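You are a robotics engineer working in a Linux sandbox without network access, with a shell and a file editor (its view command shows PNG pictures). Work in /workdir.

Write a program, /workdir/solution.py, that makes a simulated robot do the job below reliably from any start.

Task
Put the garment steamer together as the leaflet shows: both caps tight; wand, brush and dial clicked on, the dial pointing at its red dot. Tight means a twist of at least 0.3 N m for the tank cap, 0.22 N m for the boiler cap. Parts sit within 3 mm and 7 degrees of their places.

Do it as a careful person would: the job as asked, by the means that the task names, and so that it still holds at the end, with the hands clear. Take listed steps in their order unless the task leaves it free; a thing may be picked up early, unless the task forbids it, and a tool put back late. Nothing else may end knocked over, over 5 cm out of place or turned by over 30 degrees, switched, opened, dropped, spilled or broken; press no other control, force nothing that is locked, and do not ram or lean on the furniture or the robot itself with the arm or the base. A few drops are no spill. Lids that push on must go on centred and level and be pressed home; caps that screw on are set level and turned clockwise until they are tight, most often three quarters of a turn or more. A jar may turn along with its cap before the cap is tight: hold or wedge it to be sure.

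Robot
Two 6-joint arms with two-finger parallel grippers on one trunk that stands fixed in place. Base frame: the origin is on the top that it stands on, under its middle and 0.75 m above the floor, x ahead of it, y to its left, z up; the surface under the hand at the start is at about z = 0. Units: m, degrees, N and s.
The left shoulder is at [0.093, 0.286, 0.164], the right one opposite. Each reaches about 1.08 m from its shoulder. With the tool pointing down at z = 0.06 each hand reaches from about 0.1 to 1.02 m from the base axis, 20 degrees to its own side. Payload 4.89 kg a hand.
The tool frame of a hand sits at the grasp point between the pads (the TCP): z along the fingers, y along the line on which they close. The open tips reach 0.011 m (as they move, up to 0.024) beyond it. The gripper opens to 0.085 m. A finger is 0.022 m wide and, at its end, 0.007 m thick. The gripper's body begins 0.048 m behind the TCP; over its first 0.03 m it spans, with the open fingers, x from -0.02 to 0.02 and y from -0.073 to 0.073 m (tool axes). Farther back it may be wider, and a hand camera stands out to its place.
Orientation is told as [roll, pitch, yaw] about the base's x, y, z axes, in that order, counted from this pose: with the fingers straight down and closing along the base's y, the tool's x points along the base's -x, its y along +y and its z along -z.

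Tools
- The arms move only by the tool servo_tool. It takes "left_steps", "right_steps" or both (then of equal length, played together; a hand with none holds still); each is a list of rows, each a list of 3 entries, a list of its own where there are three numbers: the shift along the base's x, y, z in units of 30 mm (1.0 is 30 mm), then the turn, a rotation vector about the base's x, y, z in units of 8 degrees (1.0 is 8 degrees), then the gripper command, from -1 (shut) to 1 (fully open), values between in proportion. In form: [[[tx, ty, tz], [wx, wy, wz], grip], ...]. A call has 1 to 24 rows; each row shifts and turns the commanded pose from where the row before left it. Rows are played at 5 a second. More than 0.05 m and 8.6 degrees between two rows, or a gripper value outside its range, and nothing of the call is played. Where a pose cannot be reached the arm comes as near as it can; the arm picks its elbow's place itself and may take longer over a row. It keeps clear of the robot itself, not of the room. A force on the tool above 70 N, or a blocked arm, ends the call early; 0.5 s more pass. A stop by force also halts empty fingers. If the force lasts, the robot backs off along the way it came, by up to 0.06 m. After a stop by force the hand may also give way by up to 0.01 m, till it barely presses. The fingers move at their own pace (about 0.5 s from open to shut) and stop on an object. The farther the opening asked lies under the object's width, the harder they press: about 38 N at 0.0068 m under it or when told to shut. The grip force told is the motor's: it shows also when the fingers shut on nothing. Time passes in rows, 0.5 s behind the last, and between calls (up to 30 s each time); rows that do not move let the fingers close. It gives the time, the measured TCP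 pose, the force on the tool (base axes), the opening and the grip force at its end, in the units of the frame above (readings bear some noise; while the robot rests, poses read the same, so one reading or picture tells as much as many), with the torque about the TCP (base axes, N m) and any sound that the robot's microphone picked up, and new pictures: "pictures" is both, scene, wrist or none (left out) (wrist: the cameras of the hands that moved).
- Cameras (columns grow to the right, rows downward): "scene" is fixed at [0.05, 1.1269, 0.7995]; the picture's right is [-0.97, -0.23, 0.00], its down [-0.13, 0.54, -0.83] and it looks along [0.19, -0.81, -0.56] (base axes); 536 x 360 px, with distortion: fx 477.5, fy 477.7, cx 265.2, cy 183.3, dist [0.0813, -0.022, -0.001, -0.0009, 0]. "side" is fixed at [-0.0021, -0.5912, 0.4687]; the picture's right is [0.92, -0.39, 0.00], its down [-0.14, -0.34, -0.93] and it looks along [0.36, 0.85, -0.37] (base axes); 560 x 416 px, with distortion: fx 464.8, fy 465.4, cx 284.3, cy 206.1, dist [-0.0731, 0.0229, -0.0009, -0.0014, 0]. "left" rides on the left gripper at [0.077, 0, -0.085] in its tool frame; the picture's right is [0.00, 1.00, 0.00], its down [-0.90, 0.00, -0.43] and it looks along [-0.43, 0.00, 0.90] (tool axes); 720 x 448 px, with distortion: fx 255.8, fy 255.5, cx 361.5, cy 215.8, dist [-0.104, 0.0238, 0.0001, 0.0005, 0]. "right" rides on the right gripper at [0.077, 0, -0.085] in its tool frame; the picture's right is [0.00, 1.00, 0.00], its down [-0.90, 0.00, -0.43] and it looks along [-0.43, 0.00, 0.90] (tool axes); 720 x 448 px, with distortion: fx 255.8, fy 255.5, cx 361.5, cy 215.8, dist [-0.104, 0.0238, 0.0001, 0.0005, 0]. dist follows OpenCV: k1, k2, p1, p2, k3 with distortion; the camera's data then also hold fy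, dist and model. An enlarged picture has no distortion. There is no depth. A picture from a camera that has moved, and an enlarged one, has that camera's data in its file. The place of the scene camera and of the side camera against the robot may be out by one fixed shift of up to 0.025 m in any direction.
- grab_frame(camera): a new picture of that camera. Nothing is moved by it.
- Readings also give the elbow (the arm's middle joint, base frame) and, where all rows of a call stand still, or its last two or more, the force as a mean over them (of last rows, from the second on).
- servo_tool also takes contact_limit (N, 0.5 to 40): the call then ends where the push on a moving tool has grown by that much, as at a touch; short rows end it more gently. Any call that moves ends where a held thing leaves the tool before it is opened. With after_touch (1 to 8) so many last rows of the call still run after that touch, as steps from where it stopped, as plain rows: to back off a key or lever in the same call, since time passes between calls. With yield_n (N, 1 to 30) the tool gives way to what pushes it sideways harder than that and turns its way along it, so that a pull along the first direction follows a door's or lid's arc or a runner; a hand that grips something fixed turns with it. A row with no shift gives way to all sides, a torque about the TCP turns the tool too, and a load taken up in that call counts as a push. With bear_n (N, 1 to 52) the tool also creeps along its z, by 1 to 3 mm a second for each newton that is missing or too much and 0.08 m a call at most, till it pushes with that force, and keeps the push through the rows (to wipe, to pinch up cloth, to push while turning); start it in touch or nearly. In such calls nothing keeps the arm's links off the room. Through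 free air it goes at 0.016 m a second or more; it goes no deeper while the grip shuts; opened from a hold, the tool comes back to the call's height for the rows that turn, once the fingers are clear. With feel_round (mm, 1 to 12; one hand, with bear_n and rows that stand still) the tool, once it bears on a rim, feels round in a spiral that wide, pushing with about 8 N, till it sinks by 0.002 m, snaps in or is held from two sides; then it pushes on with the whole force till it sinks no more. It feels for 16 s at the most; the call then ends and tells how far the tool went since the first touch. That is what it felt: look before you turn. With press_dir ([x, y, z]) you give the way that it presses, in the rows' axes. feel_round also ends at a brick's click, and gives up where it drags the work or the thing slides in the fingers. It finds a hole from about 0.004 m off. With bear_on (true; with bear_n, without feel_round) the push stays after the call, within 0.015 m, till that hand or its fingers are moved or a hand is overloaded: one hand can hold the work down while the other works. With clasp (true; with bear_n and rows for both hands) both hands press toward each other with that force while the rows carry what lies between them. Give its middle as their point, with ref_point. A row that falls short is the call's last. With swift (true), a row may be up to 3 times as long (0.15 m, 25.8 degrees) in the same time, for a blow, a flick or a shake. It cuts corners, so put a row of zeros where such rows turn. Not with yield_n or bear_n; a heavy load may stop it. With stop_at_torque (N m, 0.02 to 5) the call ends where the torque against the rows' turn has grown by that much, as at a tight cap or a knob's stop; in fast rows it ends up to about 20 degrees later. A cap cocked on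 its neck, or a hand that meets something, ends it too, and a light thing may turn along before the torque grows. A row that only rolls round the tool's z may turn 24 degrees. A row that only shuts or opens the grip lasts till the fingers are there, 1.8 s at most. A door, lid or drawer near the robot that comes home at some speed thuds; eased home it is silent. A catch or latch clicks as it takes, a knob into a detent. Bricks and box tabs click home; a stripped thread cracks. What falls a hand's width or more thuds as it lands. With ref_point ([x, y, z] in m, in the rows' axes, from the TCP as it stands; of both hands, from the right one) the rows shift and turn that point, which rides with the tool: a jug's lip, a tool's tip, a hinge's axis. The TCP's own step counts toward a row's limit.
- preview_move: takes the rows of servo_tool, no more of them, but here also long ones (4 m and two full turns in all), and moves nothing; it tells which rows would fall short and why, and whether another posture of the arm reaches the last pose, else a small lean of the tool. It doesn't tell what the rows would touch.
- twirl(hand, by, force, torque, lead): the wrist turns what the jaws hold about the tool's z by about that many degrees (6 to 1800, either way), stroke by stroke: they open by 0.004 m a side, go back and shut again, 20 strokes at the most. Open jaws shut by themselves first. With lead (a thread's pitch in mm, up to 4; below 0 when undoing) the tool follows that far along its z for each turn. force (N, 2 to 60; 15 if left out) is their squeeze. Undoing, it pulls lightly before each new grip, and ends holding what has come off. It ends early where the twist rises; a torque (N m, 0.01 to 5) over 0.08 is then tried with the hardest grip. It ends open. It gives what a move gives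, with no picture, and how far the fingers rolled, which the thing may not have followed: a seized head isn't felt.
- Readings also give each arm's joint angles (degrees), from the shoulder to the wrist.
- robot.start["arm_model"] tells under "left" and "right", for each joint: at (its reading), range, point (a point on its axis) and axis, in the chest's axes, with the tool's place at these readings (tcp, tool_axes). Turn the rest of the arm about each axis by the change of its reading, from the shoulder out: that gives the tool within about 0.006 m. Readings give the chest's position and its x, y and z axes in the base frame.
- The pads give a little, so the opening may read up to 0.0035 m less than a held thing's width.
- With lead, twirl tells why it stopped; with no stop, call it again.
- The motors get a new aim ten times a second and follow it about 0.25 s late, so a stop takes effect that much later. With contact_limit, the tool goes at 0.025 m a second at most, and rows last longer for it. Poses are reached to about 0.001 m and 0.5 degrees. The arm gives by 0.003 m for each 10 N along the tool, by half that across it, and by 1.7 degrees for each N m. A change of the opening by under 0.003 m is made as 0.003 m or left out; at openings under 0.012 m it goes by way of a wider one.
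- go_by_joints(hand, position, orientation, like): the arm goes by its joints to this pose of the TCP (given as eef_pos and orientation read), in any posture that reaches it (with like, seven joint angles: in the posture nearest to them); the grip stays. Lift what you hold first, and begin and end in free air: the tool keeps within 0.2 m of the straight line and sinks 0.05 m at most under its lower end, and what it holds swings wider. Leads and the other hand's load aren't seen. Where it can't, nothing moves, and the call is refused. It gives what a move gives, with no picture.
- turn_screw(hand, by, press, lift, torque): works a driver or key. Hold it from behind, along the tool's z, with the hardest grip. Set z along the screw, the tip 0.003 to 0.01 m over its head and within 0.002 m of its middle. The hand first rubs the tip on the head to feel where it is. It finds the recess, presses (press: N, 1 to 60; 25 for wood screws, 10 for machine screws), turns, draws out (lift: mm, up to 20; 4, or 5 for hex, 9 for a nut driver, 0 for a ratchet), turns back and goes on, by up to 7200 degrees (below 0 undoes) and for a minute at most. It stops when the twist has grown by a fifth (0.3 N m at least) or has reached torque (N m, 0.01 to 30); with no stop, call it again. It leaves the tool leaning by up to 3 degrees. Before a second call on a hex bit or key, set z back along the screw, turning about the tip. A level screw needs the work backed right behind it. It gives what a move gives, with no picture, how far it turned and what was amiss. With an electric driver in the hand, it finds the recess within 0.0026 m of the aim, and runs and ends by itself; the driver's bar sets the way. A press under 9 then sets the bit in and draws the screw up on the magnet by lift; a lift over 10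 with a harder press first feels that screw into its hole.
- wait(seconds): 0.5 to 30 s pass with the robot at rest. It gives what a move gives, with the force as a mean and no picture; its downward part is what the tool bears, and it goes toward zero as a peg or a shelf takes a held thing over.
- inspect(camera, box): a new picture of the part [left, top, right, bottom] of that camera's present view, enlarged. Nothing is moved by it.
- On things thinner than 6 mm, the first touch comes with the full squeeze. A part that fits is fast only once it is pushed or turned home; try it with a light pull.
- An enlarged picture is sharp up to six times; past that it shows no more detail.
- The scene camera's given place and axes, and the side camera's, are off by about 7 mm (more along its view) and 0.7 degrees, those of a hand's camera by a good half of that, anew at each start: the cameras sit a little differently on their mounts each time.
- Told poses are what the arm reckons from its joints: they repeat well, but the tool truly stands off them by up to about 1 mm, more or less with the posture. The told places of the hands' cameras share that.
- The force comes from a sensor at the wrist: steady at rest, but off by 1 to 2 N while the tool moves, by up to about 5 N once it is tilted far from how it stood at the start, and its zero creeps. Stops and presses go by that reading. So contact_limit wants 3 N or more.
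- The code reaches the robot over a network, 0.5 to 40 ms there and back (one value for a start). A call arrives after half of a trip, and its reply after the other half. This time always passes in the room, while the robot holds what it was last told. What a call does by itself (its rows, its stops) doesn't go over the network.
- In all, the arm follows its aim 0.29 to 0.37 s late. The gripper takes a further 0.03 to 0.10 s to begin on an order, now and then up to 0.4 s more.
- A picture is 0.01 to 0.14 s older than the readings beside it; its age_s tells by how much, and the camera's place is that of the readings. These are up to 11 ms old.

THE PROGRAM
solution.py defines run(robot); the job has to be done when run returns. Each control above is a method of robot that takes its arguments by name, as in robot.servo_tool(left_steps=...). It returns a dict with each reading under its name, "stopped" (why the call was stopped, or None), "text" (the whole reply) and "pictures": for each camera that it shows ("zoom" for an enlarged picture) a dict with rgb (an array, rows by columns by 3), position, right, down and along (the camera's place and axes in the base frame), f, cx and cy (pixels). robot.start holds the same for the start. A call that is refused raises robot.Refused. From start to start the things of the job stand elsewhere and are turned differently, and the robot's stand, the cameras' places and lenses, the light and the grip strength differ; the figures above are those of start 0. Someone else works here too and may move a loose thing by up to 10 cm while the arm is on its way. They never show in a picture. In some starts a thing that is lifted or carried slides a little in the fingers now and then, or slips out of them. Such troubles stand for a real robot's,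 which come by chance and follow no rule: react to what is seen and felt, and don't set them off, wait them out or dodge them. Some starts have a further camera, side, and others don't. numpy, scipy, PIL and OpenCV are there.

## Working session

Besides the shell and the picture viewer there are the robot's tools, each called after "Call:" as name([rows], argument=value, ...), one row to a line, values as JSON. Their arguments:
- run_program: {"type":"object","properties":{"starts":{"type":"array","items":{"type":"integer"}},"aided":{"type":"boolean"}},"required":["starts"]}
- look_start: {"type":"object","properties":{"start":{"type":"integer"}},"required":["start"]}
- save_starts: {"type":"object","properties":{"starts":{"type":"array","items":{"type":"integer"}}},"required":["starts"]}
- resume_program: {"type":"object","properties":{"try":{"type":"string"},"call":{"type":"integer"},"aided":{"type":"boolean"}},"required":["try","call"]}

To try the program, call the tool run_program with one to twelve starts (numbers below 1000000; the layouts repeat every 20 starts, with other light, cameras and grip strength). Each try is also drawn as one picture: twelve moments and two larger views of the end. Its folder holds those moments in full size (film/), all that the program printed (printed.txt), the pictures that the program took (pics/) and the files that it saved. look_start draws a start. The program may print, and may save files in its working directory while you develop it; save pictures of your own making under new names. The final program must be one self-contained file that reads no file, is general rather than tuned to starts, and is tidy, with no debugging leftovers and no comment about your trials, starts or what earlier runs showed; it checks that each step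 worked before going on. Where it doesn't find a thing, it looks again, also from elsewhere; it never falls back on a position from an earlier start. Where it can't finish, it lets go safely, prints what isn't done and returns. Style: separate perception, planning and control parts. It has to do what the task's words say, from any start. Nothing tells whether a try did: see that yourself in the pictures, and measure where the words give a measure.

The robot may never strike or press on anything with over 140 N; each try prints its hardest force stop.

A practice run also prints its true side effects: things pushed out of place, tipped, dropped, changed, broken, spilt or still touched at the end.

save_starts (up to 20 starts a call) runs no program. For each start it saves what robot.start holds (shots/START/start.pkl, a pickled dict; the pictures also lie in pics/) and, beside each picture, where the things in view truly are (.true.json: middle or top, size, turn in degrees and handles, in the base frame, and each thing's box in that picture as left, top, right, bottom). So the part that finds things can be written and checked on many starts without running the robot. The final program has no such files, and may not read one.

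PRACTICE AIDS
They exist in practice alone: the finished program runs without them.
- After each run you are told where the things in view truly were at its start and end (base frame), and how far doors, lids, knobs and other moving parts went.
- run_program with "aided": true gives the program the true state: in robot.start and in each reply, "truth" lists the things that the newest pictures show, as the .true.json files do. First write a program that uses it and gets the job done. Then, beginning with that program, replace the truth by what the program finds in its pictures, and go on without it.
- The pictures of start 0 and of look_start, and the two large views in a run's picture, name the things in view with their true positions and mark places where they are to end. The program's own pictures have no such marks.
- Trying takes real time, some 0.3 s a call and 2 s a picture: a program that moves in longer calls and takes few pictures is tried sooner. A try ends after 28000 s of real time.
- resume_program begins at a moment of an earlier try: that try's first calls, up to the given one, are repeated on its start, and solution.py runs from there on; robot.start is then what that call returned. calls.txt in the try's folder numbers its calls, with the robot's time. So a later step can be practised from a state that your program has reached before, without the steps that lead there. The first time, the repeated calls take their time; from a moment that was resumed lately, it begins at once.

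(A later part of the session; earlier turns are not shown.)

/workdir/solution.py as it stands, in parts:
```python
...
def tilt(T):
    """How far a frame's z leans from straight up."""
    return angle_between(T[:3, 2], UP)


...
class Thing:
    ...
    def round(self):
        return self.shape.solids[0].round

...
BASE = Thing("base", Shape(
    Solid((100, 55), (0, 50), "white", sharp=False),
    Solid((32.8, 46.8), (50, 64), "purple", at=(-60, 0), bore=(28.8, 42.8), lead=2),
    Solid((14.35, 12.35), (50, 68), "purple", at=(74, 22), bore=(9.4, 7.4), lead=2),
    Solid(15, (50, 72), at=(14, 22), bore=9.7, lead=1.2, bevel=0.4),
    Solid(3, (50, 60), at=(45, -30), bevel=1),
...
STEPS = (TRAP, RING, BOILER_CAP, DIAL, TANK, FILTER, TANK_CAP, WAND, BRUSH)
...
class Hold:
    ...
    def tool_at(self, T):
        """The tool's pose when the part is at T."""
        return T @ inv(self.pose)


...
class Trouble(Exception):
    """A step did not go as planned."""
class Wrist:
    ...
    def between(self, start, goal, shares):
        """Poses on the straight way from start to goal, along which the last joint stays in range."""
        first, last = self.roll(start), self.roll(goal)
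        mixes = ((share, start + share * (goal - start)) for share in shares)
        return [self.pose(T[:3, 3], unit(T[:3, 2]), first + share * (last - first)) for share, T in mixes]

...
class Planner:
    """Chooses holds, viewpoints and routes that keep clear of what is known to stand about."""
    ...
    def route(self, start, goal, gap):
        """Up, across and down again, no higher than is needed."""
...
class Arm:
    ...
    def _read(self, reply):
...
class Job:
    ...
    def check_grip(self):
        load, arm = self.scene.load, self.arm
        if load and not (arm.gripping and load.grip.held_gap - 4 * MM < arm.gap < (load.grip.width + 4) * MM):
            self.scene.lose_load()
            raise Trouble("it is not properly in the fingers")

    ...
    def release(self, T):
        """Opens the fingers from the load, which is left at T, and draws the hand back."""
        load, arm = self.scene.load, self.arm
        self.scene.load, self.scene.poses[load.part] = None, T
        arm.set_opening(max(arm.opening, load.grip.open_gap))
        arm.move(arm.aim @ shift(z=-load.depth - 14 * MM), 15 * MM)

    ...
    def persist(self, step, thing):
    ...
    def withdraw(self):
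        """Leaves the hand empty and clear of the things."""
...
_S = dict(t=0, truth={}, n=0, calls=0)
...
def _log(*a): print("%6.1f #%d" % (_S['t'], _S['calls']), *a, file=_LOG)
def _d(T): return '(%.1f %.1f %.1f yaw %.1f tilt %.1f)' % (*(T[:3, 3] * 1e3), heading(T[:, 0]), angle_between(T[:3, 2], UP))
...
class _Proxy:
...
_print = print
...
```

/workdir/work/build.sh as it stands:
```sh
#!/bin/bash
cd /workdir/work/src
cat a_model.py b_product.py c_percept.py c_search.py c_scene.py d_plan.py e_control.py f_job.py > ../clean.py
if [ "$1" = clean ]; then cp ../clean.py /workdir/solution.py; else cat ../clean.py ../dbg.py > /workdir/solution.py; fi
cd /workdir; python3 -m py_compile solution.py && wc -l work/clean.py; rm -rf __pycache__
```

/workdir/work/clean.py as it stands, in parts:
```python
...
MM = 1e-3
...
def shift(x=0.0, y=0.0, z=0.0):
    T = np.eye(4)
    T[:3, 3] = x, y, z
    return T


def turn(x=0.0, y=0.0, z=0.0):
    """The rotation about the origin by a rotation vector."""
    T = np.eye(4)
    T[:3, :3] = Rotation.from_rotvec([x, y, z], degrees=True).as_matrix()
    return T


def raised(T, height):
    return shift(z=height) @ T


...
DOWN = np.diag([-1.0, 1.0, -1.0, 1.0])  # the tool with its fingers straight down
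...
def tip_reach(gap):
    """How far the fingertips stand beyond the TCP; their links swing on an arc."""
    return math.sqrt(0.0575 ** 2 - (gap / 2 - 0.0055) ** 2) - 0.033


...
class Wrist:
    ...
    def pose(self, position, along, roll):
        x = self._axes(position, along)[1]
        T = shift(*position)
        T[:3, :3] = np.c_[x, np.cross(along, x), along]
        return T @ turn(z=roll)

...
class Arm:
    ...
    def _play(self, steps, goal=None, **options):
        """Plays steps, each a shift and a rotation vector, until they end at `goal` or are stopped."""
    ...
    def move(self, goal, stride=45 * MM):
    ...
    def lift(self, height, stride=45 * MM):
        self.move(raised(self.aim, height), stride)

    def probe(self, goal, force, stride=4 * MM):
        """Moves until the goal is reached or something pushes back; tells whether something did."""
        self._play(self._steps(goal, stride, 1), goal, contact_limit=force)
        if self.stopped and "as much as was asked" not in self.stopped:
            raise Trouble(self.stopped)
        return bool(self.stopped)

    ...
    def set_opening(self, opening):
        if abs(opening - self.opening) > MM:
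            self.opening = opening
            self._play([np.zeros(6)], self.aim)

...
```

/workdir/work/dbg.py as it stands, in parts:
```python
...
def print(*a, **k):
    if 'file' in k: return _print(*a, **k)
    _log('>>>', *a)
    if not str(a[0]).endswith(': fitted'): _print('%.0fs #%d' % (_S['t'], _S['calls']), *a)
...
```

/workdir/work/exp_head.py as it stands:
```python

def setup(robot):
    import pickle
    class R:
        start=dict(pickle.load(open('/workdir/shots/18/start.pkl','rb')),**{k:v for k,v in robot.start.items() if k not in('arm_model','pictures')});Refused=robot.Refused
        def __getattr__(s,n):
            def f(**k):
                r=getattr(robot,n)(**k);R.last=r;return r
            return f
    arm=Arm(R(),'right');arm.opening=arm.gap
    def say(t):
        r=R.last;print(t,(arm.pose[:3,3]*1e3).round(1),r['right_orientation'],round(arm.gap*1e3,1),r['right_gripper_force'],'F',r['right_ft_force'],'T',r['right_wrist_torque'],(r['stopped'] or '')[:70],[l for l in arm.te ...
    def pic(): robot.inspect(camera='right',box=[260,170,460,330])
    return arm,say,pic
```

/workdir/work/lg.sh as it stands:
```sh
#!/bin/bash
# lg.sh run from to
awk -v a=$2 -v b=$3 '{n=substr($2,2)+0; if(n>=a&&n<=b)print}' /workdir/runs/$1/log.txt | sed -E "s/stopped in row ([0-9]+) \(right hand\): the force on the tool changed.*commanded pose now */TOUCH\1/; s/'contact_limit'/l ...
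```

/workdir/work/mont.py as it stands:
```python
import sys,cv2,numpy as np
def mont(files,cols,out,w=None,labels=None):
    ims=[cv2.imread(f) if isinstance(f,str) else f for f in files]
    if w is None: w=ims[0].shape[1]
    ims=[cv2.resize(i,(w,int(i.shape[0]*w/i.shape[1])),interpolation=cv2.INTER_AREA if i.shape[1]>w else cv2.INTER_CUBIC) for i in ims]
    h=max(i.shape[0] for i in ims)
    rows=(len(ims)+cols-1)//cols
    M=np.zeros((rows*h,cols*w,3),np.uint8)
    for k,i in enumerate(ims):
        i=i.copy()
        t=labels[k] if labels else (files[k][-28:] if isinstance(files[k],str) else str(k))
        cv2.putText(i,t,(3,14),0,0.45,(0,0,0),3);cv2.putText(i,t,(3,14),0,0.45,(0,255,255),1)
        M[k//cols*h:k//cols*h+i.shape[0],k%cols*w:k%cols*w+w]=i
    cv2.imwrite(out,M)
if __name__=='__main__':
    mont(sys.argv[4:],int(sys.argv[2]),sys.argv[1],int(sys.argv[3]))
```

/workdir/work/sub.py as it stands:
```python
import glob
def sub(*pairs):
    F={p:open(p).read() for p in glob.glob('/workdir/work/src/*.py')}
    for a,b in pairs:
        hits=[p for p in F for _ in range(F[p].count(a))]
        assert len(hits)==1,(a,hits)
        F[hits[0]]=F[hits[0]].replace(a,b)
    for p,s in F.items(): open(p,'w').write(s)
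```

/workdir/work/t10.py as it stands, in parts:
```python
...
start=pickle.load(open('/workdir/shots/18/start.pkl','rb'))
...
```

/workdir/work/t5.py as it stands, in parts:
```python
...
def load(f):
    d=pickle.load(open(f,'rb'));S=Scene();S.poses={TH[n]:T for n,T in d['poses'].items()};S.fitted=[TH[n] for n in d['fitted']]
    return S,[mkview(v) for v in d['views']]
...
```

```bash
cd /workdir; python3 work/mont.py work/m.png 2 800 runs/018_start38/o009_*.jpg runs/018_start38/o010_*.jpg; work/lg.sh 018_start38 55 62 200; cat runs/019_start38/printed.txt runs/020_start38/printed.txt | cut -c1-160; python3 -c "
import json
d=json.load(open('shots/18/pics/000_right.true.json'));print(list(d))
for t in d[list(d)[-1]] if isinstance(d[list(d)[-1]],list) else []:
    if 'ring' in t['name'] or 'tray' in t['name']: print(t)"
```

```text
 79.3 #55 . servo 2 [279.3,-51.4,66.9] [-0.1,-0.8,120.0] F [0.5,-1.1,-0.3] Tz 0.0 gap 58.8 0.0 
 80.1 #56 . servo 1 [279.1,-51.0,45.4] [-0.1,-0.6,120.0] F [1.0,-1.3,0.8] Tz 0.02 gap 58.8 0.1 
 80.1 #57 confirm seal ring True (279.6 -51.0 4.1 yaw 0.0 tilt 0.1) [0.86,0.73] o10 TRUE [0.279,-0.052,0.009] yaw -30.0 tilt 0 z [0.005,0.013] 
 81.7 #58 . servo 4 {lim: 6} [279.4,-50.6,28.9] [0.0,-0.2,120.0] F [0.2,-0.9,0.7] Tz 0.01 gap 58.8 0.0 
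 83.0 #59 . servo 1 [279.0,-50.7,31.3] [0.1,-0.2,119.4] F [-2.0,-2.0,7.1] Tz -0.36 gap 42.0 35.6 
 84.4 #60 . servo 4 [279.1,-50.6,53.7] [0.2,-0.1,119.2] F [0.1,-1.4,-1.7] Tz -0.48 gap 42.0 35.7 
 85.9 #61 . servo 4 [279.2,-50.3,122.2] [-0.2,-0.2,120.0] F [0.8,-0.1,0.4] Tz 0.0 gap 30.8 0.1 stopped in row 4 (right hand): the held thing left the tool; the commanded pose is now the measured one
 85.9 #61 >>> seal ring: stopped in row 4 (right hand): the held thing left the tool; the commanded pose is now the measured one
 86.9 #62 . servo 1 [279.0,-50.5,122.0] [-0.1,-0.2,120.0] F [0.5,-0.4,0.0] Tz 0.0 gap 58.8 0.1 
touch [214.7 -50.4  33.2] 0.0 ['right_ft_force: [0.6, -0.7, 0.1]', 'right_wrist_torque: [0.1, 0.08, 0.02]', 'right_gripper_force: 28.4']
touch [215.3 -99.9  28.2] 0.0 ['right_ft_force: [0.5, -0.3, 0.8]', 'right_wrist_torque: [0.04, 0.07, 0.03]', 'right_gripper_force: 28.3']
touch [214.9 -20.5  24.3] 0.0 ['right_ft_force: [0.4, 0.2, 0.6]', 'right_wrist_torque: [-0.04, 0.05, 0.03]', 'right_gripper_force: 29.0']
down [279.3 -51.1  32.8] 58.0 ['right_ft_force: [0.8, -0.2, -0.2]', 'right_wrist_torque: [0.0, 0.13, 0.02]', 'right_gripper_force: 0.2']
46 [279.3 -51.1  32.8] 46.1 ['right_ft_force: [0.8, -0.7, -0.3]', 'right_wrist_torque: [0.09, 0.11, 0.02]', 'right_gripper_force: 0.0']
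40 [279.4 -51.1  32.7] 42.0 ['right_ft_force: [1.8, -0.2, -0.4]', 'right_wrist_torque: [0.09, 0.1, 0.17]', 'right_gripper_force: 6.7']
31 [279.1 -51.4  32.7] 42.0 ['right_ft_force: [0.2, -1.3, -0.1]', 'right_wrist_torque: [-0.1, 0.07, -0.48]', 'right_gripper_force: 31.8']
up4 [279.4 -50.9  36. ] 42.0 ['right_ft_force: [-0.1, -1.4, -1.5]', 'right_wrist_torque: [0.06, 0.18, -0.26]', 'right_gripper_force: 31.8']
down [279.4 -51.2  31.2] 58.5 ['right_ft_force: [0.8, -0.4, -0.1]', 'right_wrist_torque: [0.05, 0.11, 0.03]', 'right_gripper_force: 0.0']
46 [279.4 -51.3  31.2] 46.4 ['right_ft_force: [0.5, -0.5, 0.1]', 'right_wrist_torque: [0.06, 0.08, 0.02]', 'right_gripper_force: 0.1']
40 [279.3 -51.2  31.5] 41.7 ['right_ft_force: [0.3, -0.7, 0.0]', 'right_wrist_torque: [0.08, 0.1, 0.09]', 'right_gripper_force: 4.2']
31 [279.2 -51.4  31.6] 40.8 ['right_ft_force: [-1.4, -1.5, 0.1]', 'right_wrist_torque: [-0.08, -0.11, -0.39]', 'right_gripper_force: 30.4']
up4 [279.3 -51.3  34.6] 40.5 ['right_ft_force: [0.5, 0.7, -3.5]', 'right_wrist_torque: [0.3, -0.05, 0.58]', 'right_gripper_force: 29.5']
down [279.1 -50.8  30.1] 58.0 ['right_ft_force: [0.8, 0.2, 0.5]', 'right_wrist_torque: [-0.04, 0.12, 0.02]', 'right_gripper_force: 0.1']
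46 [279.1 -50.8  30.6] 46.1 ['right_ft_force: [0.3, -0.8, 2.3]', 'right_wrist_torque: [0.06, 0.04, 0.01]', 'right_gripper_force: 0.9']
40 [279.1 -50.9  31.5] 40.5 ['right_ft_force: [-1.1, -1.4, 6.3]', 'right_wrist_torque: [0.11, -0.01, -0.01]', 'right_gripper_force: 2.1']
31 [279.2 -51.1  31.6] 40.8 ['right_ft_force: [-2.3, 1.1, 6.3]', 'right_wrist_torque: [0.1, 0.04, -0.37]', 'right_gripper_force: 33.7']
up4 [279.6 -51.2  33. ] 40.8 ['right_ft_force: [0.3, -1.1, -1.4]', 'right_wrist_torque: [-0.03, 0.06, -0.3]', 'right_gripper_force: 32.8']
down [279.1 -50.7  30. ] [-0.2, -0.1, 0.1] 58.8 0.0 F [0.4, -0.2, 0.6] T [0.02, 0.06, 0.02]  []
39 [279.1 -50.9  30. ] [-0.3, 0.0, -0.3] 42.0 10.6 F [-0.5, -1.0, 0.4] T [-0.03, 0.01, -0.19]  []
bear [279.6 -50.5  25.8] [-0.7, -0.2, 0.0] 42.0 11.7 F [-0.1, -1.5, 14.1] T [-0.37, 0.09, -0.06]  []
bear [279.9 -50.5  25.9] [-0.9, -0.3, -0.6] 42.0 33.3 F [-0.3, -2.3, 19.7] T [-0.45, 0.08, -0.35]  []
twist [278.5 -50.7  25.9] [-0.9, 0.0, 4.4] 41.7 33.3 F [-6.4, -3.4, 21.4] T [-0.47, 0.14, -0.47]  []
twist [277.5 -51.2  26. ] [-1.0, 0.2, 10.1] 41.1 32.0 F [-8.4, -3.8, 18.9] T [-0.43, 0.1, 0.47]  []
twist [277.3 -51.4  26.1] [-1.0, 0.1, 14.4] 40.5 29.8 F [-9.4, -5.5, 20.6] T [-0.48, 0.16, -0.41]  []
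twist [276.7 -51.5  26. ] [-1.1, 0.3, 18.9] 41.1 32.1 F [-12.3, -5.1, 22.1] T [-0.46, 0.02, -0.48]  []
twist [279.5 -50.7  26.3] [-0.8, -0.2, 10.9] 41.1 30.9 F [-1.5, -3.5, 18.6] T [-0.36, 0.22, 0.57]  []
twist [281.4 -50.7  25.9] [-0.8, -0.4, 1.0] 42.0 33.6 F [3.2, -2.7, 18.1] T [-0.41, 0.07, 0.5]  []
up [281.2 -50.7  26. ] [-0.6, -0.4, 1.0] 42.0 33.6 F [3.3, -1.5, 11.3] T [-0.22, 0.1, 0.54]  []
up [279.9 -51.   26.3] [-0.4, -0.3, 1.1] 42.0 33.3 F [1.2, -0.7, 2.1] T [0.03, 0.05, 0.62]  []
up [278.9 -50.8  28.9] [-0.3, -0.2, -0.2] 42.0 32.1 F [0.7, -0.9, -0.4] T [0.34, 0.04, 0.39]  []
up [278.7 -51.4  31.9] [-0.3, -0.2, -0.2] 41.7 31.4 F [-0.2, -1.5, -0.4] T [-0.07, 0.06, -0.53]  []
['time_s', 'things']
{'name': 'seal ring', 'centre': [0.279, -0.051, 0.009], 'size': [0.042, 0.042, 0.008], 'yaw': -30.0, 'tilt': 0, 'foot_top_z': [0.005, 0.013]}
```

View /workdir/work/m.png

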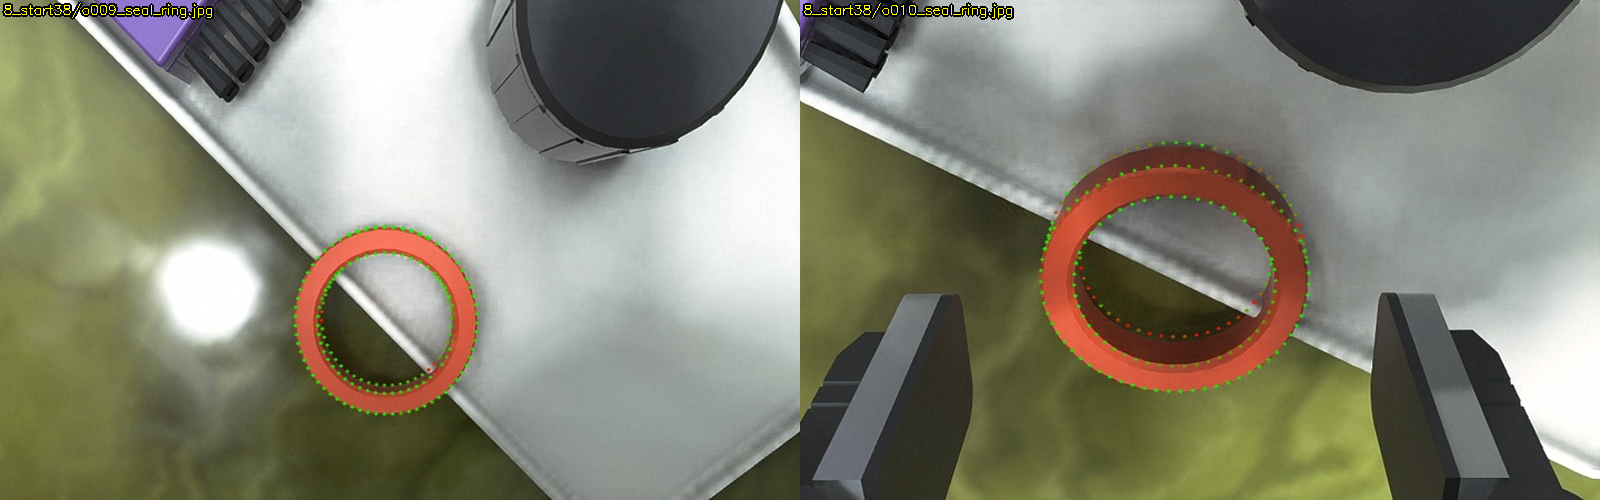

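```bash
cd /workdir; grep -v "\. servo" runs/018_start38/log.txt | sed -n '20,60p' | cut -c1-190; grep "gap 4[0-2]\|gap 3[0-9]" runs/018_start38/log.txt | sed -n 1,20p | cut -c1-170
```

```text
  73.2 #50 >>> limescale trap: fitted
  77.0 #53 confirm seal ring True (279.6 -51.0 4.1 yaw 0.0 tilt 0.7) [0.88] o9 TRUE [0.279, -0.052, 0.009] yaw -30.0 tilt 0 z [0.005, 0.013] 
  80.1 #57 confirm seal ring True (279.6 -51.0 4.1 yaw 0.0 tilt 0.1) [0.86, 0.73] o10 TRUE [0.279, -0.052, 0.009] yaw -30.0 tilt 0 z [0.005, 0.013] 
  85.9 #61 >>> seal ring: stopped in row 4 (right hand): the held thing left the tool; the commanded pose is now the measured one
 101.1 #76 survey 11 missing: []
 101.1 #76   found seal ring (275.7 -44.4 3.7 yaw -0.0 tilt 0.1) 0.75
 108.6 #79 confirm seal ring True (275.8 -43.9 4.1 yaw -0.0 tilt 0.6) [0.87] o12 TRUE [0.275, -0.044, 0.009] yaw -29.0 tilt 0 z [0.005, 0.013] 
 110.8 #82 confirm seal ring True (275.9 -43.9 4.5 yaw 0.0 tilt 0.2) [0.84, 0.71] o13 TRUE [0.275, -0.044, 0.009] yaw -29.0 tilt 0 z [0.005, 0.013] 
 117.2 #87 >>> seal ring: stopped in row 1 (right hand): the held thing left the tool; the commanded pose is now the measured one
 131.1 #102 survey 14 missing: []
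 131.1 #102   found seal ring (288.8 -50.0 3.8 yaw 0.0 tilt 0.3) 0.73
 131.1 #102   found wand (439.7 -74.4 3.5 yaw -80.4 tilt 2.0) 0.61
 131.1 #102   found brush (366.3 -82.4 7.0 yaw -83.4 tilt 1.1) 0.86
 141.1 #105 confirm seal ring True (288.8 -50.1 4.0 yaw -0.0 tilt 0.5) [0.87] o15 TRUE [0.288, -0.05, 0.009] yaw -21.0 tilt 0 z [0.005, 0.013] 
 143.2 #108 confirm seal ring True (288.7 -50.2 4.2 yaw 0.0 tilt 0.6) [0.84, 0.76] o16 TRUE [0.288, -0.05, 0.009] yaw -21.0 tilt 0 z [0.005, 0.013] 
 151.0 #115 load seal ring False foot moved [0.0, 0.0, 0.0] rot [0.0, 0.0, 0.0] [(0.13, [0.1, 0.1, 0.0], -0.0), (0.18, [-1.1, 0.2, -0.2], 0.4)] (369.6 106.2 107.2 yaw 17.1 tilt 0.2) o17 TRUE
 151.0 #115 >>> seal ring: it is not seen in the fingers
 153.0 #117 >>> Stopped: gave up on the seal ring
 154.1 #118 >>> Not done: seal ring, boiler cap, dial, water tank, filter, tank cap, wand, brush
  83.0 #59     . servo 1  [279.0, -50.7, 31.3] [0.1, -0.2, 119.4] F [-2.0, -2.0, 7.1] Tz -0.36 gap 42.0 35.6 
  84.4 #60     . servo 4  [279.1, -50.6, 53.7] [0.2, -0.1, 119.2] F [0.1, -1.4, -1.7] Tz -0.48 gap 42.0 35.7 
  85.9 #61     . servo 4  [279.2, -50.3, 122.2] [-0.2, -0.2, 120.0] F [0.8, -0.1, 0.4] Tz 0.0 gap 30.8 0.1 stopped in row 4 (right hand): the held thing left the tool; th
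 113.5 #84     . servo 1  [275.7, -43.7, 30.9] [-0.4, -0.7, 59.7] F [-0.4, 0.2, 5.0] Tz -0.65 gap 42.0 35.6 
 114.9 #85     . servo 4  [275.7, -44.3, 54.7] [0.9, 0.0, 59.4] F [0.1, -1.0, -4.1] Tz -0.34 gap 42.0 35.4 
 116.7 #86     . servo 4  [274.8, -43.9, 132.3] [0.0, -0.3, 60.2] F [0.5, -0.6, -4.0] Tz -0.05 gap 41.7 35.0 
 117.2 #87     . servo 10  [276.6, -40.4, 132.6] [-0.1, -0.3, 59.7] F [0.2, -0.1, 0.1] Tz 0.02 gap 30.8 0.2 heard: thud | stopped in row 1 (right hand): the held thing le
 145.8 #110     . servo 1  [288.2, -50.1, 29.7] [0.4, -0.2, -44.7] F [-0.4, 0.0, -0.1] Tz 0.74 gap 41.7 35.0 
 147.3 #111     . servo 4  [288.5, -49.8, 53.5] [0.6, -0.1, -44.7] F [1.1, 1.0, -3.0] Tz 0.62 gap 41.1 34.0 
 149.0 #112     . servo 4  [288.4, -49.8, 132.7] [0.3, -0.1, -45.2] F [0.2, -1.1, -2.0] Tz -0.13 gap 40.8 32.5 
 151.0 #113     . servo 7  [369.4, 106.4, 132.7] [-0.1, 0.1, -27.9] F [-2.2, -1.7, -1.5] Tz -0.68 gap 40.8 32.7 
```

View /workdir/runs/018_start38/film.png

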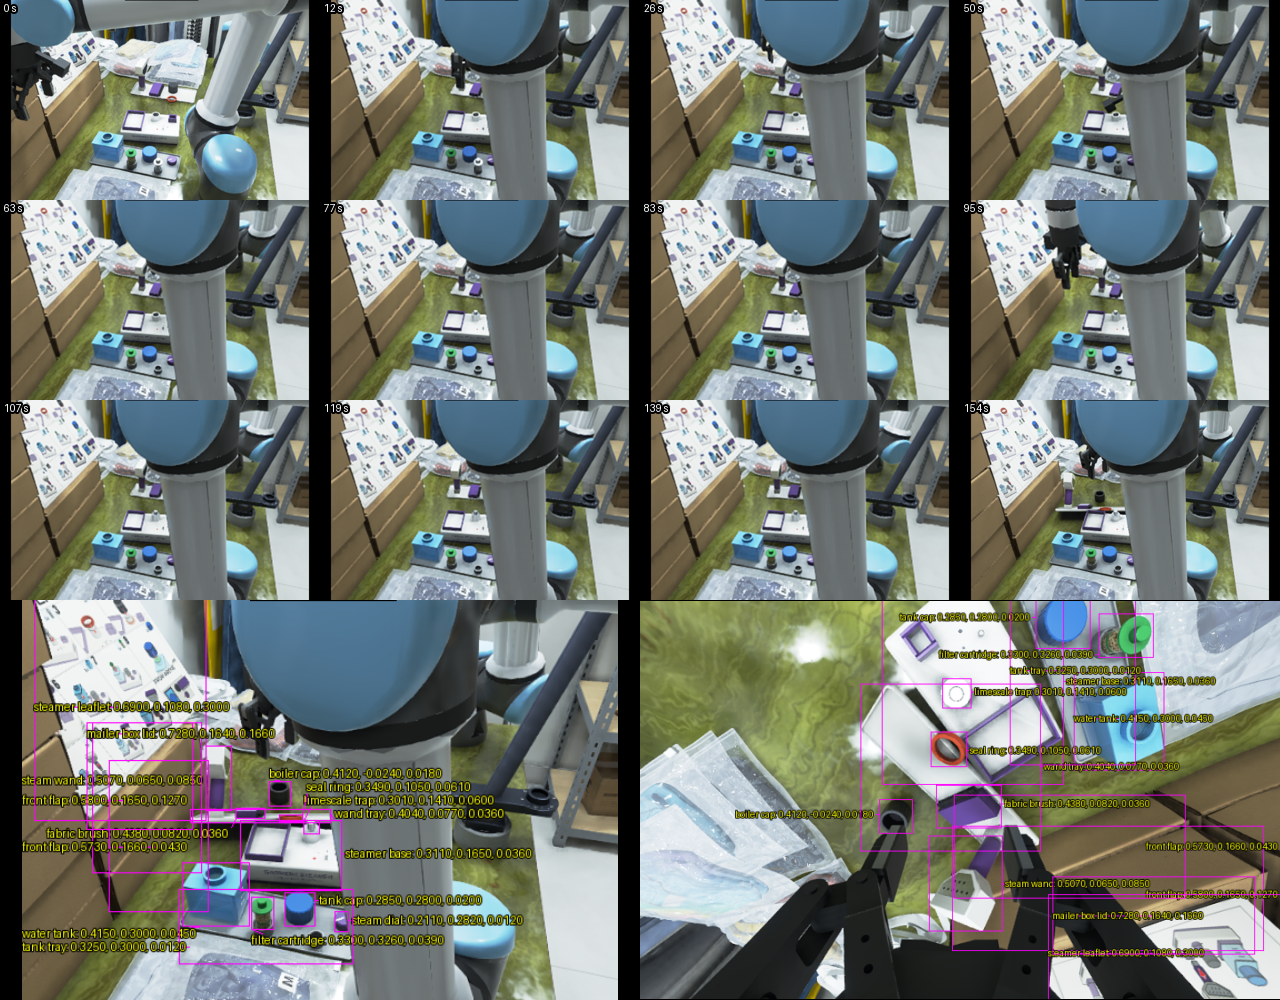

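```bash
cd /workdir/work; cat > e10.py <<'EOF'
def run(robot):
    arm,say,pic=setup(robot)
    arm.set_opening(50*MM)
    arm.move(shift(.2794,-.0509,.046)@turn(z=90)@DOWN);pic()
    arm.probe(raised(arm.aim,-.02),4,3*MM);say('touch')
    for g in (45,40,25): arm.set_opening(g*MM);say('shut')
    def rock(a,n,bear):
        arm._play([np.r_[0,0,0,a/n*arm.pose[:3,0]]]*n,bear_n=bear,ref_point=(arm.pose[:3,2]*tip_reach(.042)).tolist());say('rock %d'%a);pic()
    for a in (5,5,5,-15,-5,-5,-5,15): rock(a,max(abs(a)//2,3),22)
    for i in range(3): arm.lift(4*MM);say('up');pic()
EOF
cat clean.py exp_head.py e10.py > ../solution.py
```

```text
(no output)
```

Call:
resume_program(try="018_start38", call=57, aided=true)

```text
start 38: the program crashed; ended at 103 s after 24 calls; force stops 0; side effects: wand tray is still touched; picture: runs/027_start38/film.png
truly, at the start (base frame, m): steamer base middle [0.311, 0.165, 0.036], turned -172.0 degrees; limescale trap middle [0.245, 0.328, 0.032], turned -90.0 degrees; seal ring middle [0.279, -0.052, 0.009], turned -30.0 degrees; water tank middle [0.415, 0.3, 0.045], turned -90.0 degrees; filter cartridge middle [0.33, 0.326, 0.039], turned -90.0 degrees; boiler cap middle [0.288, -0.12, 0.022], turned 0.0 degrees; steam dial middle [0.211, 0.282, 0.012], turned -140.0 degrees; tank cap middle [0.285, 0.28, 0.02], turned -90.0 degrees; steam wand middle [0.425, -0.1, 0.072], turned -90.0 degrees; fabric brush middle [0.357, -0.1, 0.013], turned -90.0 degrees; front flap middle [0.57, 0.533, 0.295], turned to 0.0 degrees (shut 0.0, open 90.0); front flap middle [0.575, 0.523, 0.379], turned to 0.0 degrees (shut 0.0, open 90.0); front flap middle [0.572, 0.537, 0.211], turned to 0.0 degrees (shut 0.0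, open 90.0); front flap middle [0.569, 0.506, 0.462], turned to 0.0 degrees (shut 0.0, open 90.0); front flap middle [0.578, 0.54, 0.127], turned to 0.0 degrees (shut 0.0, open 90.0); mailer box lid middle [0.718, 0.533, 0.334], turned to -0.0 degrees (shut 0.0, open 112.0)
truly, at the end (base frame, m): steamer base middle [0.311, 0.165, 0.036], turned -172.0 degrees; limescale trap middle [0.301, 0.141, 0.06], turned -103.0 degrees; seal ring middle [0.285, -0.051, 0.009], turned -30.0 degrees; water tank middle [0.415, 0.3, 0.045], turned -90.0 degrees; filter cartridge middle [0.33, 0.326, 0.039], turned -90.0 degrees; boiler cap middle [0.293, -0.12, 0.022], turned -1.0 degrees; steam dial middle [0.211, 0.282, 0.012], turned -140.0 degrees; tank cap middle [0.285, 0.28, 0.02], turned -90.0 degrees; steam wand middle [0.431, -0.1, 0.072], turned -90.0 degrees; fabric brush middle [0.362, -0.1, 0.013], turned -90.0 degrees; wand tray middle [0.331, -0.1, 0.011], turned -90.0 degrees; bagged black top middle [0.307, -0.334, 0.014], turned -92.0 degrees; bagged grey top middle [0.279, -0.341, 0.033], turned -91.0 degrees; bagged light blue top middle [0.279, -0.372, 0.048], turned -88.0 degrees; tank tray middle [0.325, 0.3, 0.012], turned -90.0 degrees; front flap middle [0.573, 0.166, 0.043], turned to 0.0 degrees (shut 0.0, open 90.0)
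truly, parts that move: front flap turns from 0 (shut) to 90 (open) degrees: 0 at the start, 0 to 0 on the way, 0 at the end; front flap turns from 0 (shut) to 90 (open) degrees: 0 at the start, 0 to 0 on the way, 0 at the end; front flap turns from 0 (shut) to 90 (open) degrees: 0 at the start, 0 to 0 on the way, 0 at the end; front flap turns from 0 (shut) to 90 (open) degrees: 0 at the start, 0 to 0 on the way, 0 at the end; front flap turns from 0 (shut) to 90 (open) degrees: 0 at the start, 0 to 0 on the way, 0 at the end; mailer box lid turns from 0 (shut) to 112 (open) degrees: -0 at the start, -0 to -0 on the way, -0 at the end; front flap turns from 0 (shut) to 90 (open) degrees: 0 at the start, 0 to 0 on the way, 0 at the end; front flap turns from 0 (shut) to 90 (open) degrees: 0 at the start, 0 to 0 on the way, 0 at the end
touch [279.4 -50.3  30.5] [-0.3, -0.1, 90.1] 49.6 0.0 F [0.7, -0.4, 0.8] T [0.07, 0.09, 0.02] stopped in row 7 (right hand): the force on the tool changed by as muc []
shut [279.5 -50.1  31. ] [-0.2, -0.1, 90.1] 44.9 0.3 F [-0.1, -0.5, 2.7] T [0.04, 0.13, 0.01]  []
shut [279.2 -50.1  31.4] [-0.1, -0.1, 90.3] 42.0 7.6 F [-1.2, -1.1, 5.3] T [0.06, 0.1, 0.11]  []
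shut [279.2 -50.2  31.5] [-0.1, -0.1, 90.0] 42.0 33.5 F [-0.5, -0.4, 4.2] T [0.07, 0.03, -0.5]  []
rock 5 [273.3 -49.1  34.3] [-5.5, -0.1, 89.8] 32.8 32.3 F [-21.9, -0.4, 31.7] T [0.03, -0.29, -0.69]  []
rock 5 [272.8 -49.1  34.8] [-6.5, -0.3, 90.1] 24.0 1.1 F [-1.9, -0.2, 2.1] T [0.17, 0.16, 0.01] stopped in row 3 (right hand): the held thing left the tool; the comma []
rock 5 [271.4 -48.6  35.2] [-11.3, -0.1, 90.2] 24.5 2.7 F [-7.9, -5.4, 22.5] T [-0.13, 0.4, 0.04]  []
rock -15 [277.7 -48.3  31.9] [3.0, -0.4, 90.2] 27.5 7.8 F [-3.6, -3.6, 17.3] T [-0.11, 0.06, 0.04]  []
rock -5 [278.8 -47.7  31.9] [8.1, -0.3, 90.5] 26.4 2.4 F [-3.8, -0.7, 4.6] T [-0.03, 0.21, 0.04] stopped in row 3 (right hand): the held thing left the tool; the comma []
rock -5 [280.8 -47.6  28.9] [13.1, 0.0, 90.4] 28.7 9.6 F [-4.8, -1.0, 19.5] T [-0.11, 0.31, 0.0]  []
rock -5 [281.9 -48.   26.9] [18.4, -0.1, 90.5] 29.2 9.1 F [-4.8, -4.0, 21.5] T [-0.13, 0.52, 0.03]  []
rock 15 [276.8 -48.   31.7] [3.5, -0.1, 90.3] 26.4 2.9 F [-3.3, -4.5, 23.9] T [-0.15, 0.56, 0.02]  []
Traceback (most recent call last):
  File "solution.py", line 1645, in run
    for i in range(3): arm.lift(4*MM);say('up');pic()
                       ~~~~~~~~^^^^^^
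  File "solution.py", line 1238, in lift
    self.move(raised(self.aim, height), stride)
    ~~~~~~~~~^^^^^^^^^^^^^^^^^^^^^^^^^^^^^^^^^^
  File "solution.py", line 1231, in move
    raise Trouble(self.stopped)
<run_path>.Trouble: stopped in row 1 (right hand): the held thing left the tool; the commanded pose is now the measured one
```

```bash
cd /workdir; python3 work/mont.py work/m.png 3 500 $(ls runs/027_start38/pics/*zoom.png | tail -9 | head -6)
```

```text
(no output)
```

View /workdir/work/m.png

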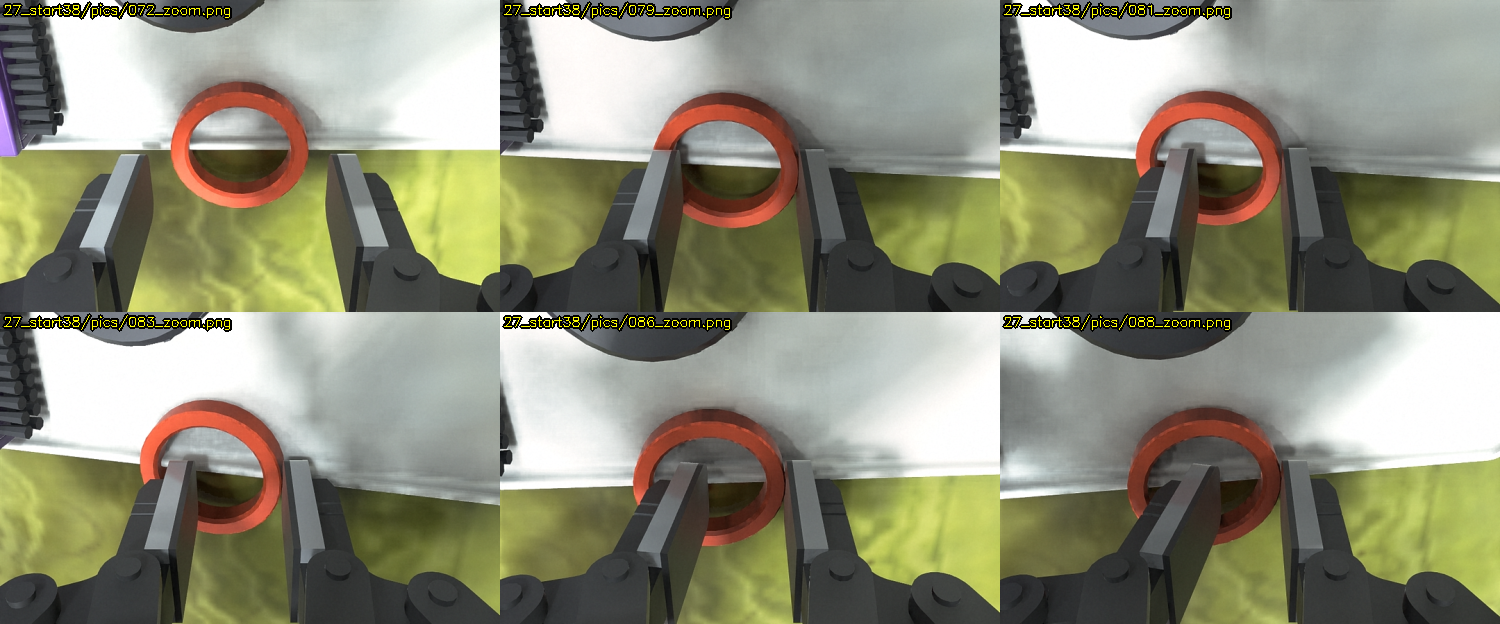

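```bash
cd /workdir/work; cat > e11.py <<'EOF'
def run(robot):
    arm,say,pic=setup(robot)
    cx,cy=.2794,-.0509
    for side in (1,-1):
        # finger A in the hole on `side` of the rim, finger B outside the ring on the other side
        inner=2.8*side; outer=-25*side
        arm.set_opening(28*MM)
        arm.move(shift(cx,cy+(inner+outer)/2*MM,.046)@turn(z=0)@DOWN);pic()
        arm.probe(raised(arm.aim,-.0165),4,3*MM);say('down');pic()
        for g in (24,20,16,5): arm.set_opening(g*MM);say('shut %d'%g)
        pic();robot.wait(seconds=3);arm._play([np.zeros(6)]);say('wait');pic()
        arm.set_opening(28*MM);arm.lift(.018);say('up');pic()
EOF
cat clean.py exp_head.py e11.py > ../solution.py
```

```text
(no output)
```

Call:
resume_program(try="018_start38", call=57)

```text
start 38: the program ran to its end; ended at 129 s after 31 calls; force stops 0; side effects: none; picture: runs/028_start38/film.png
truly, at the start (base frame, m): steamer base middle [0.311, 0.165, 0.036], turned -172.0 degrees; limescale trap middle [0.245, 0.328, 0.032], turned -90.0 degrees; seal ring middle [0.279, -0.052, 0.009], turned -30.0 degrees; water tank middle [0.415, 0.3, 0.045], turned -90.0 degrees; filter cartridge middle [0.33, 0.326, 0.039], turned -90.0 degrees; boiler cap middle [0.288, -0.12, 0.022], turned 0.0 degrees; steam dial middle [0.211, 0.282, 0.012], turned -140.0 degrees; tank cap middle [0.285, 0.28, 0.02], turned -90.0 degrees; steam wand middle [0.425, -0.1, 0.072], turned -90.0 degrees; fabric brush middle [0.357, -0.1, 0.013], turned -90.0 degrees; front flap middle [0.57, 0.533, 0.295], turned to 0.0 degrees (shut 0.0, open 90.0); front flap middle [0.575, 0.523, 0.379], turned to 0.0 degrees (shut 0.0, open 90.0); front flap middle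 [0.572, 0.537, 0.211], turned to 0.0 degrees (shut 0.0, open 90.0); front flap middle [0.569, 0.506, 0.462], turned to 0.0 degrees (shut 0.0, open 90.0); front flap middle [0.578, 0.54, 0.127], turned to 0.0 degrees (shut 0.0, open 90.0); mailer box lid middle [0.718, 0.533, 0.334], turned to -0.0 degrees (shut 0.0, open 112.0)
truly, at the end (base frame, m): steamer base middle [0.311, 0.165, 0.036], turned -172.0 degrees; limescale trap middle [0.301, 0.141, 0.06], turned -103.0 degrees; seal ring middle [0.276, -0.051, 0.009], turned -29.0 degrees; water tank middle [0.415, 0.3, 0.045], turned -90.0 degrees; filter cartridge middle [0.33, 0.326, 0.039], turned -90.0 degrees; boiler cap middle [0.286, -0.12, 0.022], turned 1.0 degrees; steam dial middle [0.211, 0.282, 0.012], turned -140.0 degrees; tank cap middle [0.285, 0.28, 0.02], turned -90.0 degrees; steam wand middle [0.423, -0.098, 0.072], turned -90.0 degrees; fabric brush middle [0.354, -0.099, 0.013], turned -89.0 degrees; wand tray middle [0.322, -0.099, 0.011], turned -89.0 degrees; bagged black top middle [0.307, -0.334, 0.014], turned -92.0 degrees; bagged grey top middle [0.279, -0.341, 0.033], turned -91.0 degrees; bagged light blue top middle [0.279, -0.372, 0.048], turned -88.0 degrees; tank tray middle [0.325, 0.3, 0.012], turned -90.0 degrees; front flap middle [0.573, 0.166, 0.043], turned to 0.0 degrees (shut 0.0, open 90.0)
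truly, parts that move: front flap turns from 0 (shut) to 90 (open) degrees: 0 at the start, 0 to 0 on the way, 0 at the end; front flap turns from 0 (shut) to 90 (open) degrees: 0 at the start, 0 to 0 on the way, 0 at the end; front flap turns from 0 (shut) to 90 (open) degrees: 0 at the start, 0 to 0 on the way, 0 at the end; front flap turns from 0 (shut) to 90 (open) degrees: 0 at the start, 0 to 0 on the way, 0 at the end; front flap turns from 0 (shut) to 90 (open) degrees: 0 at the start, 0 to 0 on the way, 0 at the end; mailer box lid turns from 0 (shut) to 112 (open) degrees: -0 at the start, -0 to -0 on the way, -0 at the end; front flap turns from 0 (shut) to 90 (open) degrees: 0 at the start, 0 to 0 on the way, 0 at the end
down [279.2 -61.8  30.3] [-0.3, -0.3, 0.0] 27.5 0.0 F [0.6, -1.0, 0.5] T [0.05, -0.07, 0.0] stopped in row 6 (right hand): the force on the tool changed by as muc []
shut 24 [279.2 -61.8  30.3] [-0.3, -0.3, 0.0] 23.6 0.1 F [-0.4, -0.7, 0.0] T [0.09, -0.05, 0.02]  []
shut 20 [279.2 -61.7  30.3] [-0.3, -0.3, 0.1] 22.4 9.8 F [0.6, 0.2, 0.0] T [0.03, 0.03, 0.09]  []
shut 16 [279.2 -61.6  30. ] [-0.4, -0.3, 0.4] 22.4 21.2 F [1.0, -0.5, -1.0] T [0.04, -0.15, 0.1]  []
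shut 5 [279.6 -61.7  30.1] [-0.4, -0.5, 0.6] 21.9 35.1 F [1.4, -0.3, 0.0] T [0.07, -0.25, 0.3]  []
wait [279.6 -61.7  30. ] [-0.4, -0.5, 0.6] 21.9 34.9 F [1.1, -0.4, -0.1] T [0.07, -0.27, 0.3]  []
up [278.9 -62.   48.8] [0.0, 0.1, 0.1] 28.1 0.0 F [0.5, -0.7, 0.0] T [0.1, 0.08, 0.0]  []
down [278.8 -39.1  29.9] [0.2, 0.3, -0.3] 28.1 0.0 F [0.4, 0.0, 0.3] T [0.0, 0.06, 0.02]  []
shut 24 [278.7 -39.5  30.1] [0.2, 0.3, -0.3] 24.0 0.3 F [0.2, -1.0, 0.1] T [0.02, 0.02, 0.03]  []
shut 20 [278.7 -39.6  30.1] [0.2, 0.4, -0.2] 22.4 7.9 F [-0.3, -0.4, 0.0] T [-0.01, 0.02, 0.11]  []
shut 16 [278.5 -39.6  30.4] [0.3, 0.8, 0.1] 21.9 21.5 F [-0.6, -0.1, 1.1] T [-0.02, 0.16, 0.19]  []
shut 5 [278.9 -39.4  30.2] [0.4, 0.4, 0.0] 22.4 35.2 F [-1.7, 0.0, 1.4] T [-0.06, 0.12, 0.29]  []
wait [278.9 -39.4  30.3] [0.4, 0.5, 0.0] 21.9 34.7 F [-1.8, -0.7, 2.7] T [-0.02, 0.21, 0.28]  []
up [278.8 -39.7  47.5] [0.4, 0.4, -0.4] 27.5 0.1 F [0.6, -0.3, -0.4] T [0.04, 0.11, 0.01]  []
```

```bash
cd /workdir; n=0; for r in runs/01[5-9]* runs/02[1-6]*; do [ -f $r/log.txt ] || continue; n=$((n+1)); a=$(grep ">>>" $r/log.txt | grep "left the tool\|slid\|not properly" | sed -E 's/.*>>> ([a-z ]*): .*row ([0-9]+).*/\1@\2/; s/.*>>> //' | tr '\n' ';'); b=$(grep " load " $r/log.txt | python3 -c "
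import sys,re
for l in sys.stdin:
    m=re.search(r'load (\D+?) (?:True|False|\d).*moved \[(.*?)\]',l)
    if m and float(m.group(2).split(',')[2])>1.5: print(m.group(1),m.group(2).split(',')[2],end=';')"); th=$(grep -c thud $r/log.txt); [ -n "$a$b" ] && echo "${r#runs/} thuds=$th | $a | $b"; done; echo $n runs
```

```text
016_start21 thuds=0 | seal ring@1; | seal ring  1.6;
018_start31 thuds=0 |  | wand  4.8;
018_start38 thuds=1 | seal ring@4;seal ring@1; | 
021_start61 thuds=0 |  | dial  1.7;
021_start62 thuds=0 |  | limescale trap  1.8;wand  2.7;
021_start65 thuds=0 |  | wand  5.0;
021_start70 thuds=0 |  | seal ring  5.2;
021_start71 thuds=0 |  | dial  2.6;
024_start60 thuds=0 |  | brush  3.0;
024_start69 thuds=0 | seal ring@6;seal ring: it is not properly in the fingers;seal ring: it has slid too far in the fingers; | seal ring  3.2;water tank  7.0;brush  2.7;
024_start70 thuds=0 |  | boiler cap  5.8;
024_start71 thuds=0 |  | limescale trap  2.6;wand  4.4;
026_start72 thuds=0 | seal ring@9; | dial  1.9;water tank  5.3;wand  3.1;
026_start76 thuds=0 |  | wand  3.0;
026_start77 thuds=0 |  | wand  4.4;
026_start80 thuds=0 |  | dial  2.8;
026_start82 thuds=0 | limescale trap@6; | water tank  6.3;wand  15.9;wand  1.8;
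026_start83 thuds=0 | seal ring: it is not properly in the fingers; | filter  2.7;
37 runs
```

```bash
cd /workdir/work; python3 - <<'EOF'
from sub import sub
sub(("""        scene.load = hold
        self.check_grip()
""","""        scene.load = hold
        self.check_grip()
        if hold.grip.soft and T[2, 3] < Planner.RIM:
            self.check_free(T)
"""),
("""    def check_load(self):""","""    def check_free(self, T):
        \"\"\"A soft part that does not give in the fingers, even when lifted a little, is stuck and is left at T.\"\"\"
        arm, grip = self.arm, self.scene.load.grip
        if arm.gap > grip.held_gap + 8 * MM:
            arm.lift(6 * MM)
            if arm.gap > grip.held_gap + 8 * MM:
                arm.lift(-6 * MM)
                self.release(T)
                raise Trouble("it is stuck fast where it lies")

    def check_load(self):"""))
EOF
cat > drop.py <<'EOF'

# ---- practice-only: drop parts on the way ----
_go = Job.go
def _state(job):
    s = job.scene
    _pk.dump(dict(poses={t.name: T for t, T in s.poses.items()}, origins={t.name: T for t, T in s.origins.items()}, fitted=[t.name for t in s.fitted], faced=[t.name for t in s.faced], mount=job.camera.mount, start={k: v for k, v in job.arm.robot.start.items() if k != 'truth'}, opening=job.arm.opening), open('state_%d.pkl' % _S['calls'], 'wb'))
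def go(self, goal):
    if 'rng' not in _S:
        _S['rng'] = np.random.default_rng(int(self.arm.robot.start['pictures']['right']['rgb'].sum()))
        _S['drops'] = [str(n) for n in _S['rng'].choice(DROPS, NDROPS, replace=False)]
    load = self.scene.load
    if load and load.part.name in _S['drops']:
        _S['drops'].remove(load.part.name)
        way = self.planner.route(self.arm.aim, goal, self.arm.gap)
        a = self.arm.aim
        if np.linalg.norm((way[0] - a)[:2, 3]) < 0.003: a = way.pop(0); self.arm.move(a)
        self.arm.move(self.arm.wrist.between(a, way[0], [_S['rng'].uniform(.1, 1)])[0])
        shut = self.arm.opening
        self.arm.set_opening((load.grip.width + 3) * MM); self.arm.set_opening(shut)
        _state(self); print('DROPPED', load.part.name, _d(self.arm.pose @ load.pose))
        self.check_grip()
    return _go(self, goal)
Job.go = go
_hold = Planner.hold
def hold(self, part, *a):
    t = _time.time(); h = _hold(self, part, *a); T = self.scene.poses[part]
    if h is None or h.grip is not part.grip: _log('hold', part.name, _d(T), None if h is None else ('lean %.0f rest %s depth %.0f' % (180 - tilt(h.tool_at(T)), None if h.rest is None else round(tilt(h.rest)), h.depth / MM)), '%.0fs' % (_time.time() - t))
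    return h
Planner.hold = hold
def _resume(robot, f):
    d = _pk.load(open(f, 'rb')); TH = {t.name: t for t in (BASE, *STEPS)}; P = _Proxy(robot); P.start = d['start']
    job = Job(P); s = job.scene; job.arm._read(robot.start); job.arm.opening = d['opening']
    s.poses = {TH[n]: T for n, T in d['poses'].items()}; s.origins = {TH[n]: T for n, T in d['origins'].items()}
    s.fitted = [TH[n] for n in d['fitted']]; job.camera.mount = d['mount']; job.calibrated = True; _S['rng'] = 0; _S['drops'] = []
    try:
        for part in STEPS[len(s.fitted):][:NSTEPS]: job.persist(job.install, part); _print(part.name, 'fitted')
    except Trouble as t: print('Stopped', t)
    except Exception: _log(_tb.format_exc()); raise
    job.withdraw()
EOF
cat > bdrop.sh <<'EOF'
#!/bin/bash
# bdrop.sh "list of names" n      or   bdrop.sh resume RUN CALL [nsteps]
cd /workdir/work; ./build.sh
cat drop.py >> ../solution.py
if [ "$1" = resume ]; then echo "NSTEPS=${4:-1}
def run(robot): _resume(robot,'/workdir/runs/$2/state_$3.pkl')" >> ../solution.py; else echo "DROPS=$1; NDROPS=$2" >> ../solution.py; fi
EOF
chmod +x bdrop.sh; ./build.sh; cat t11.py | head -50
```

```text
1633 work/clean.py
import sys
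sys.argv=['x','none']
exec(open('/workdir/work/t10.py').read())
def why(P,hold,T):
    tool,gap=hold.tool_at(T),hold.grip.open_gap
    if abs(W.roll(tool))>168: return 'roll %.0f'%W.roll(tool)
    near=stand_off(hold,T);o=[]
    for nm,pose in (('at',tool),('near',near),('up',raised(near,.07))):
        g=apply(pose,gripper(gap).skin);c=apply(pose,CAMERA_BODY.skin);j=W.joints(pose)
        o.append('%s g%.0f c%.0f/%.0f j%.0f/%.0f'%(nm,P._room(g,hold.part)*1e3,P._room(c,hold.part)*1e3,(c[:,2].min()-.01)*1e3,(P._room(j,None)-.065)*1e3,(j[:,2].min()-.075)*1e3))
    return ' | '.join(o)
def show(part,k,pos,yaw):
    S=scene_for(part);P=Planner(S,W);rest=part.rests[k]
    T=S.poses[part]=shift(*pos)@turn(z=yaw)@shift(*-apply(rest,part.shape.middle)[:2])@rest
    H=pinch_holds(part,T);print(part.name,k,len(H))
    for h in H[:24]:
        tool=h.tool_at(T);m=P._merit(h,T,0)
        print(' rest %.0f lean %.0f az %.0f depth %.0f merit %.1f'%(tilt(h.rest),180-tilt(tool),heading(-tool[:,2]),h.depth*1e3,m),why(P,h,T), 'land',P.landing(h,T) is not None if m>-99 and tilt(h.rest)<1 else '')
show(BOILER_CAP,2,(.3,.21),20);show(DIAL,2,(.3,.21),20);show(BOILER_CAP,1,(.3,.21),20);show(TRAP,1,(.3,.21),20);show(TANK,2,(.3,.21),20)
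print(W.length,W.links,W.offset)
```

```bash
cd /workdir/work; ./bdrop.sh '["limescale trap","seal ring","dial","filter","brush"]' 2
```

```text
1633 work/clean.py
```

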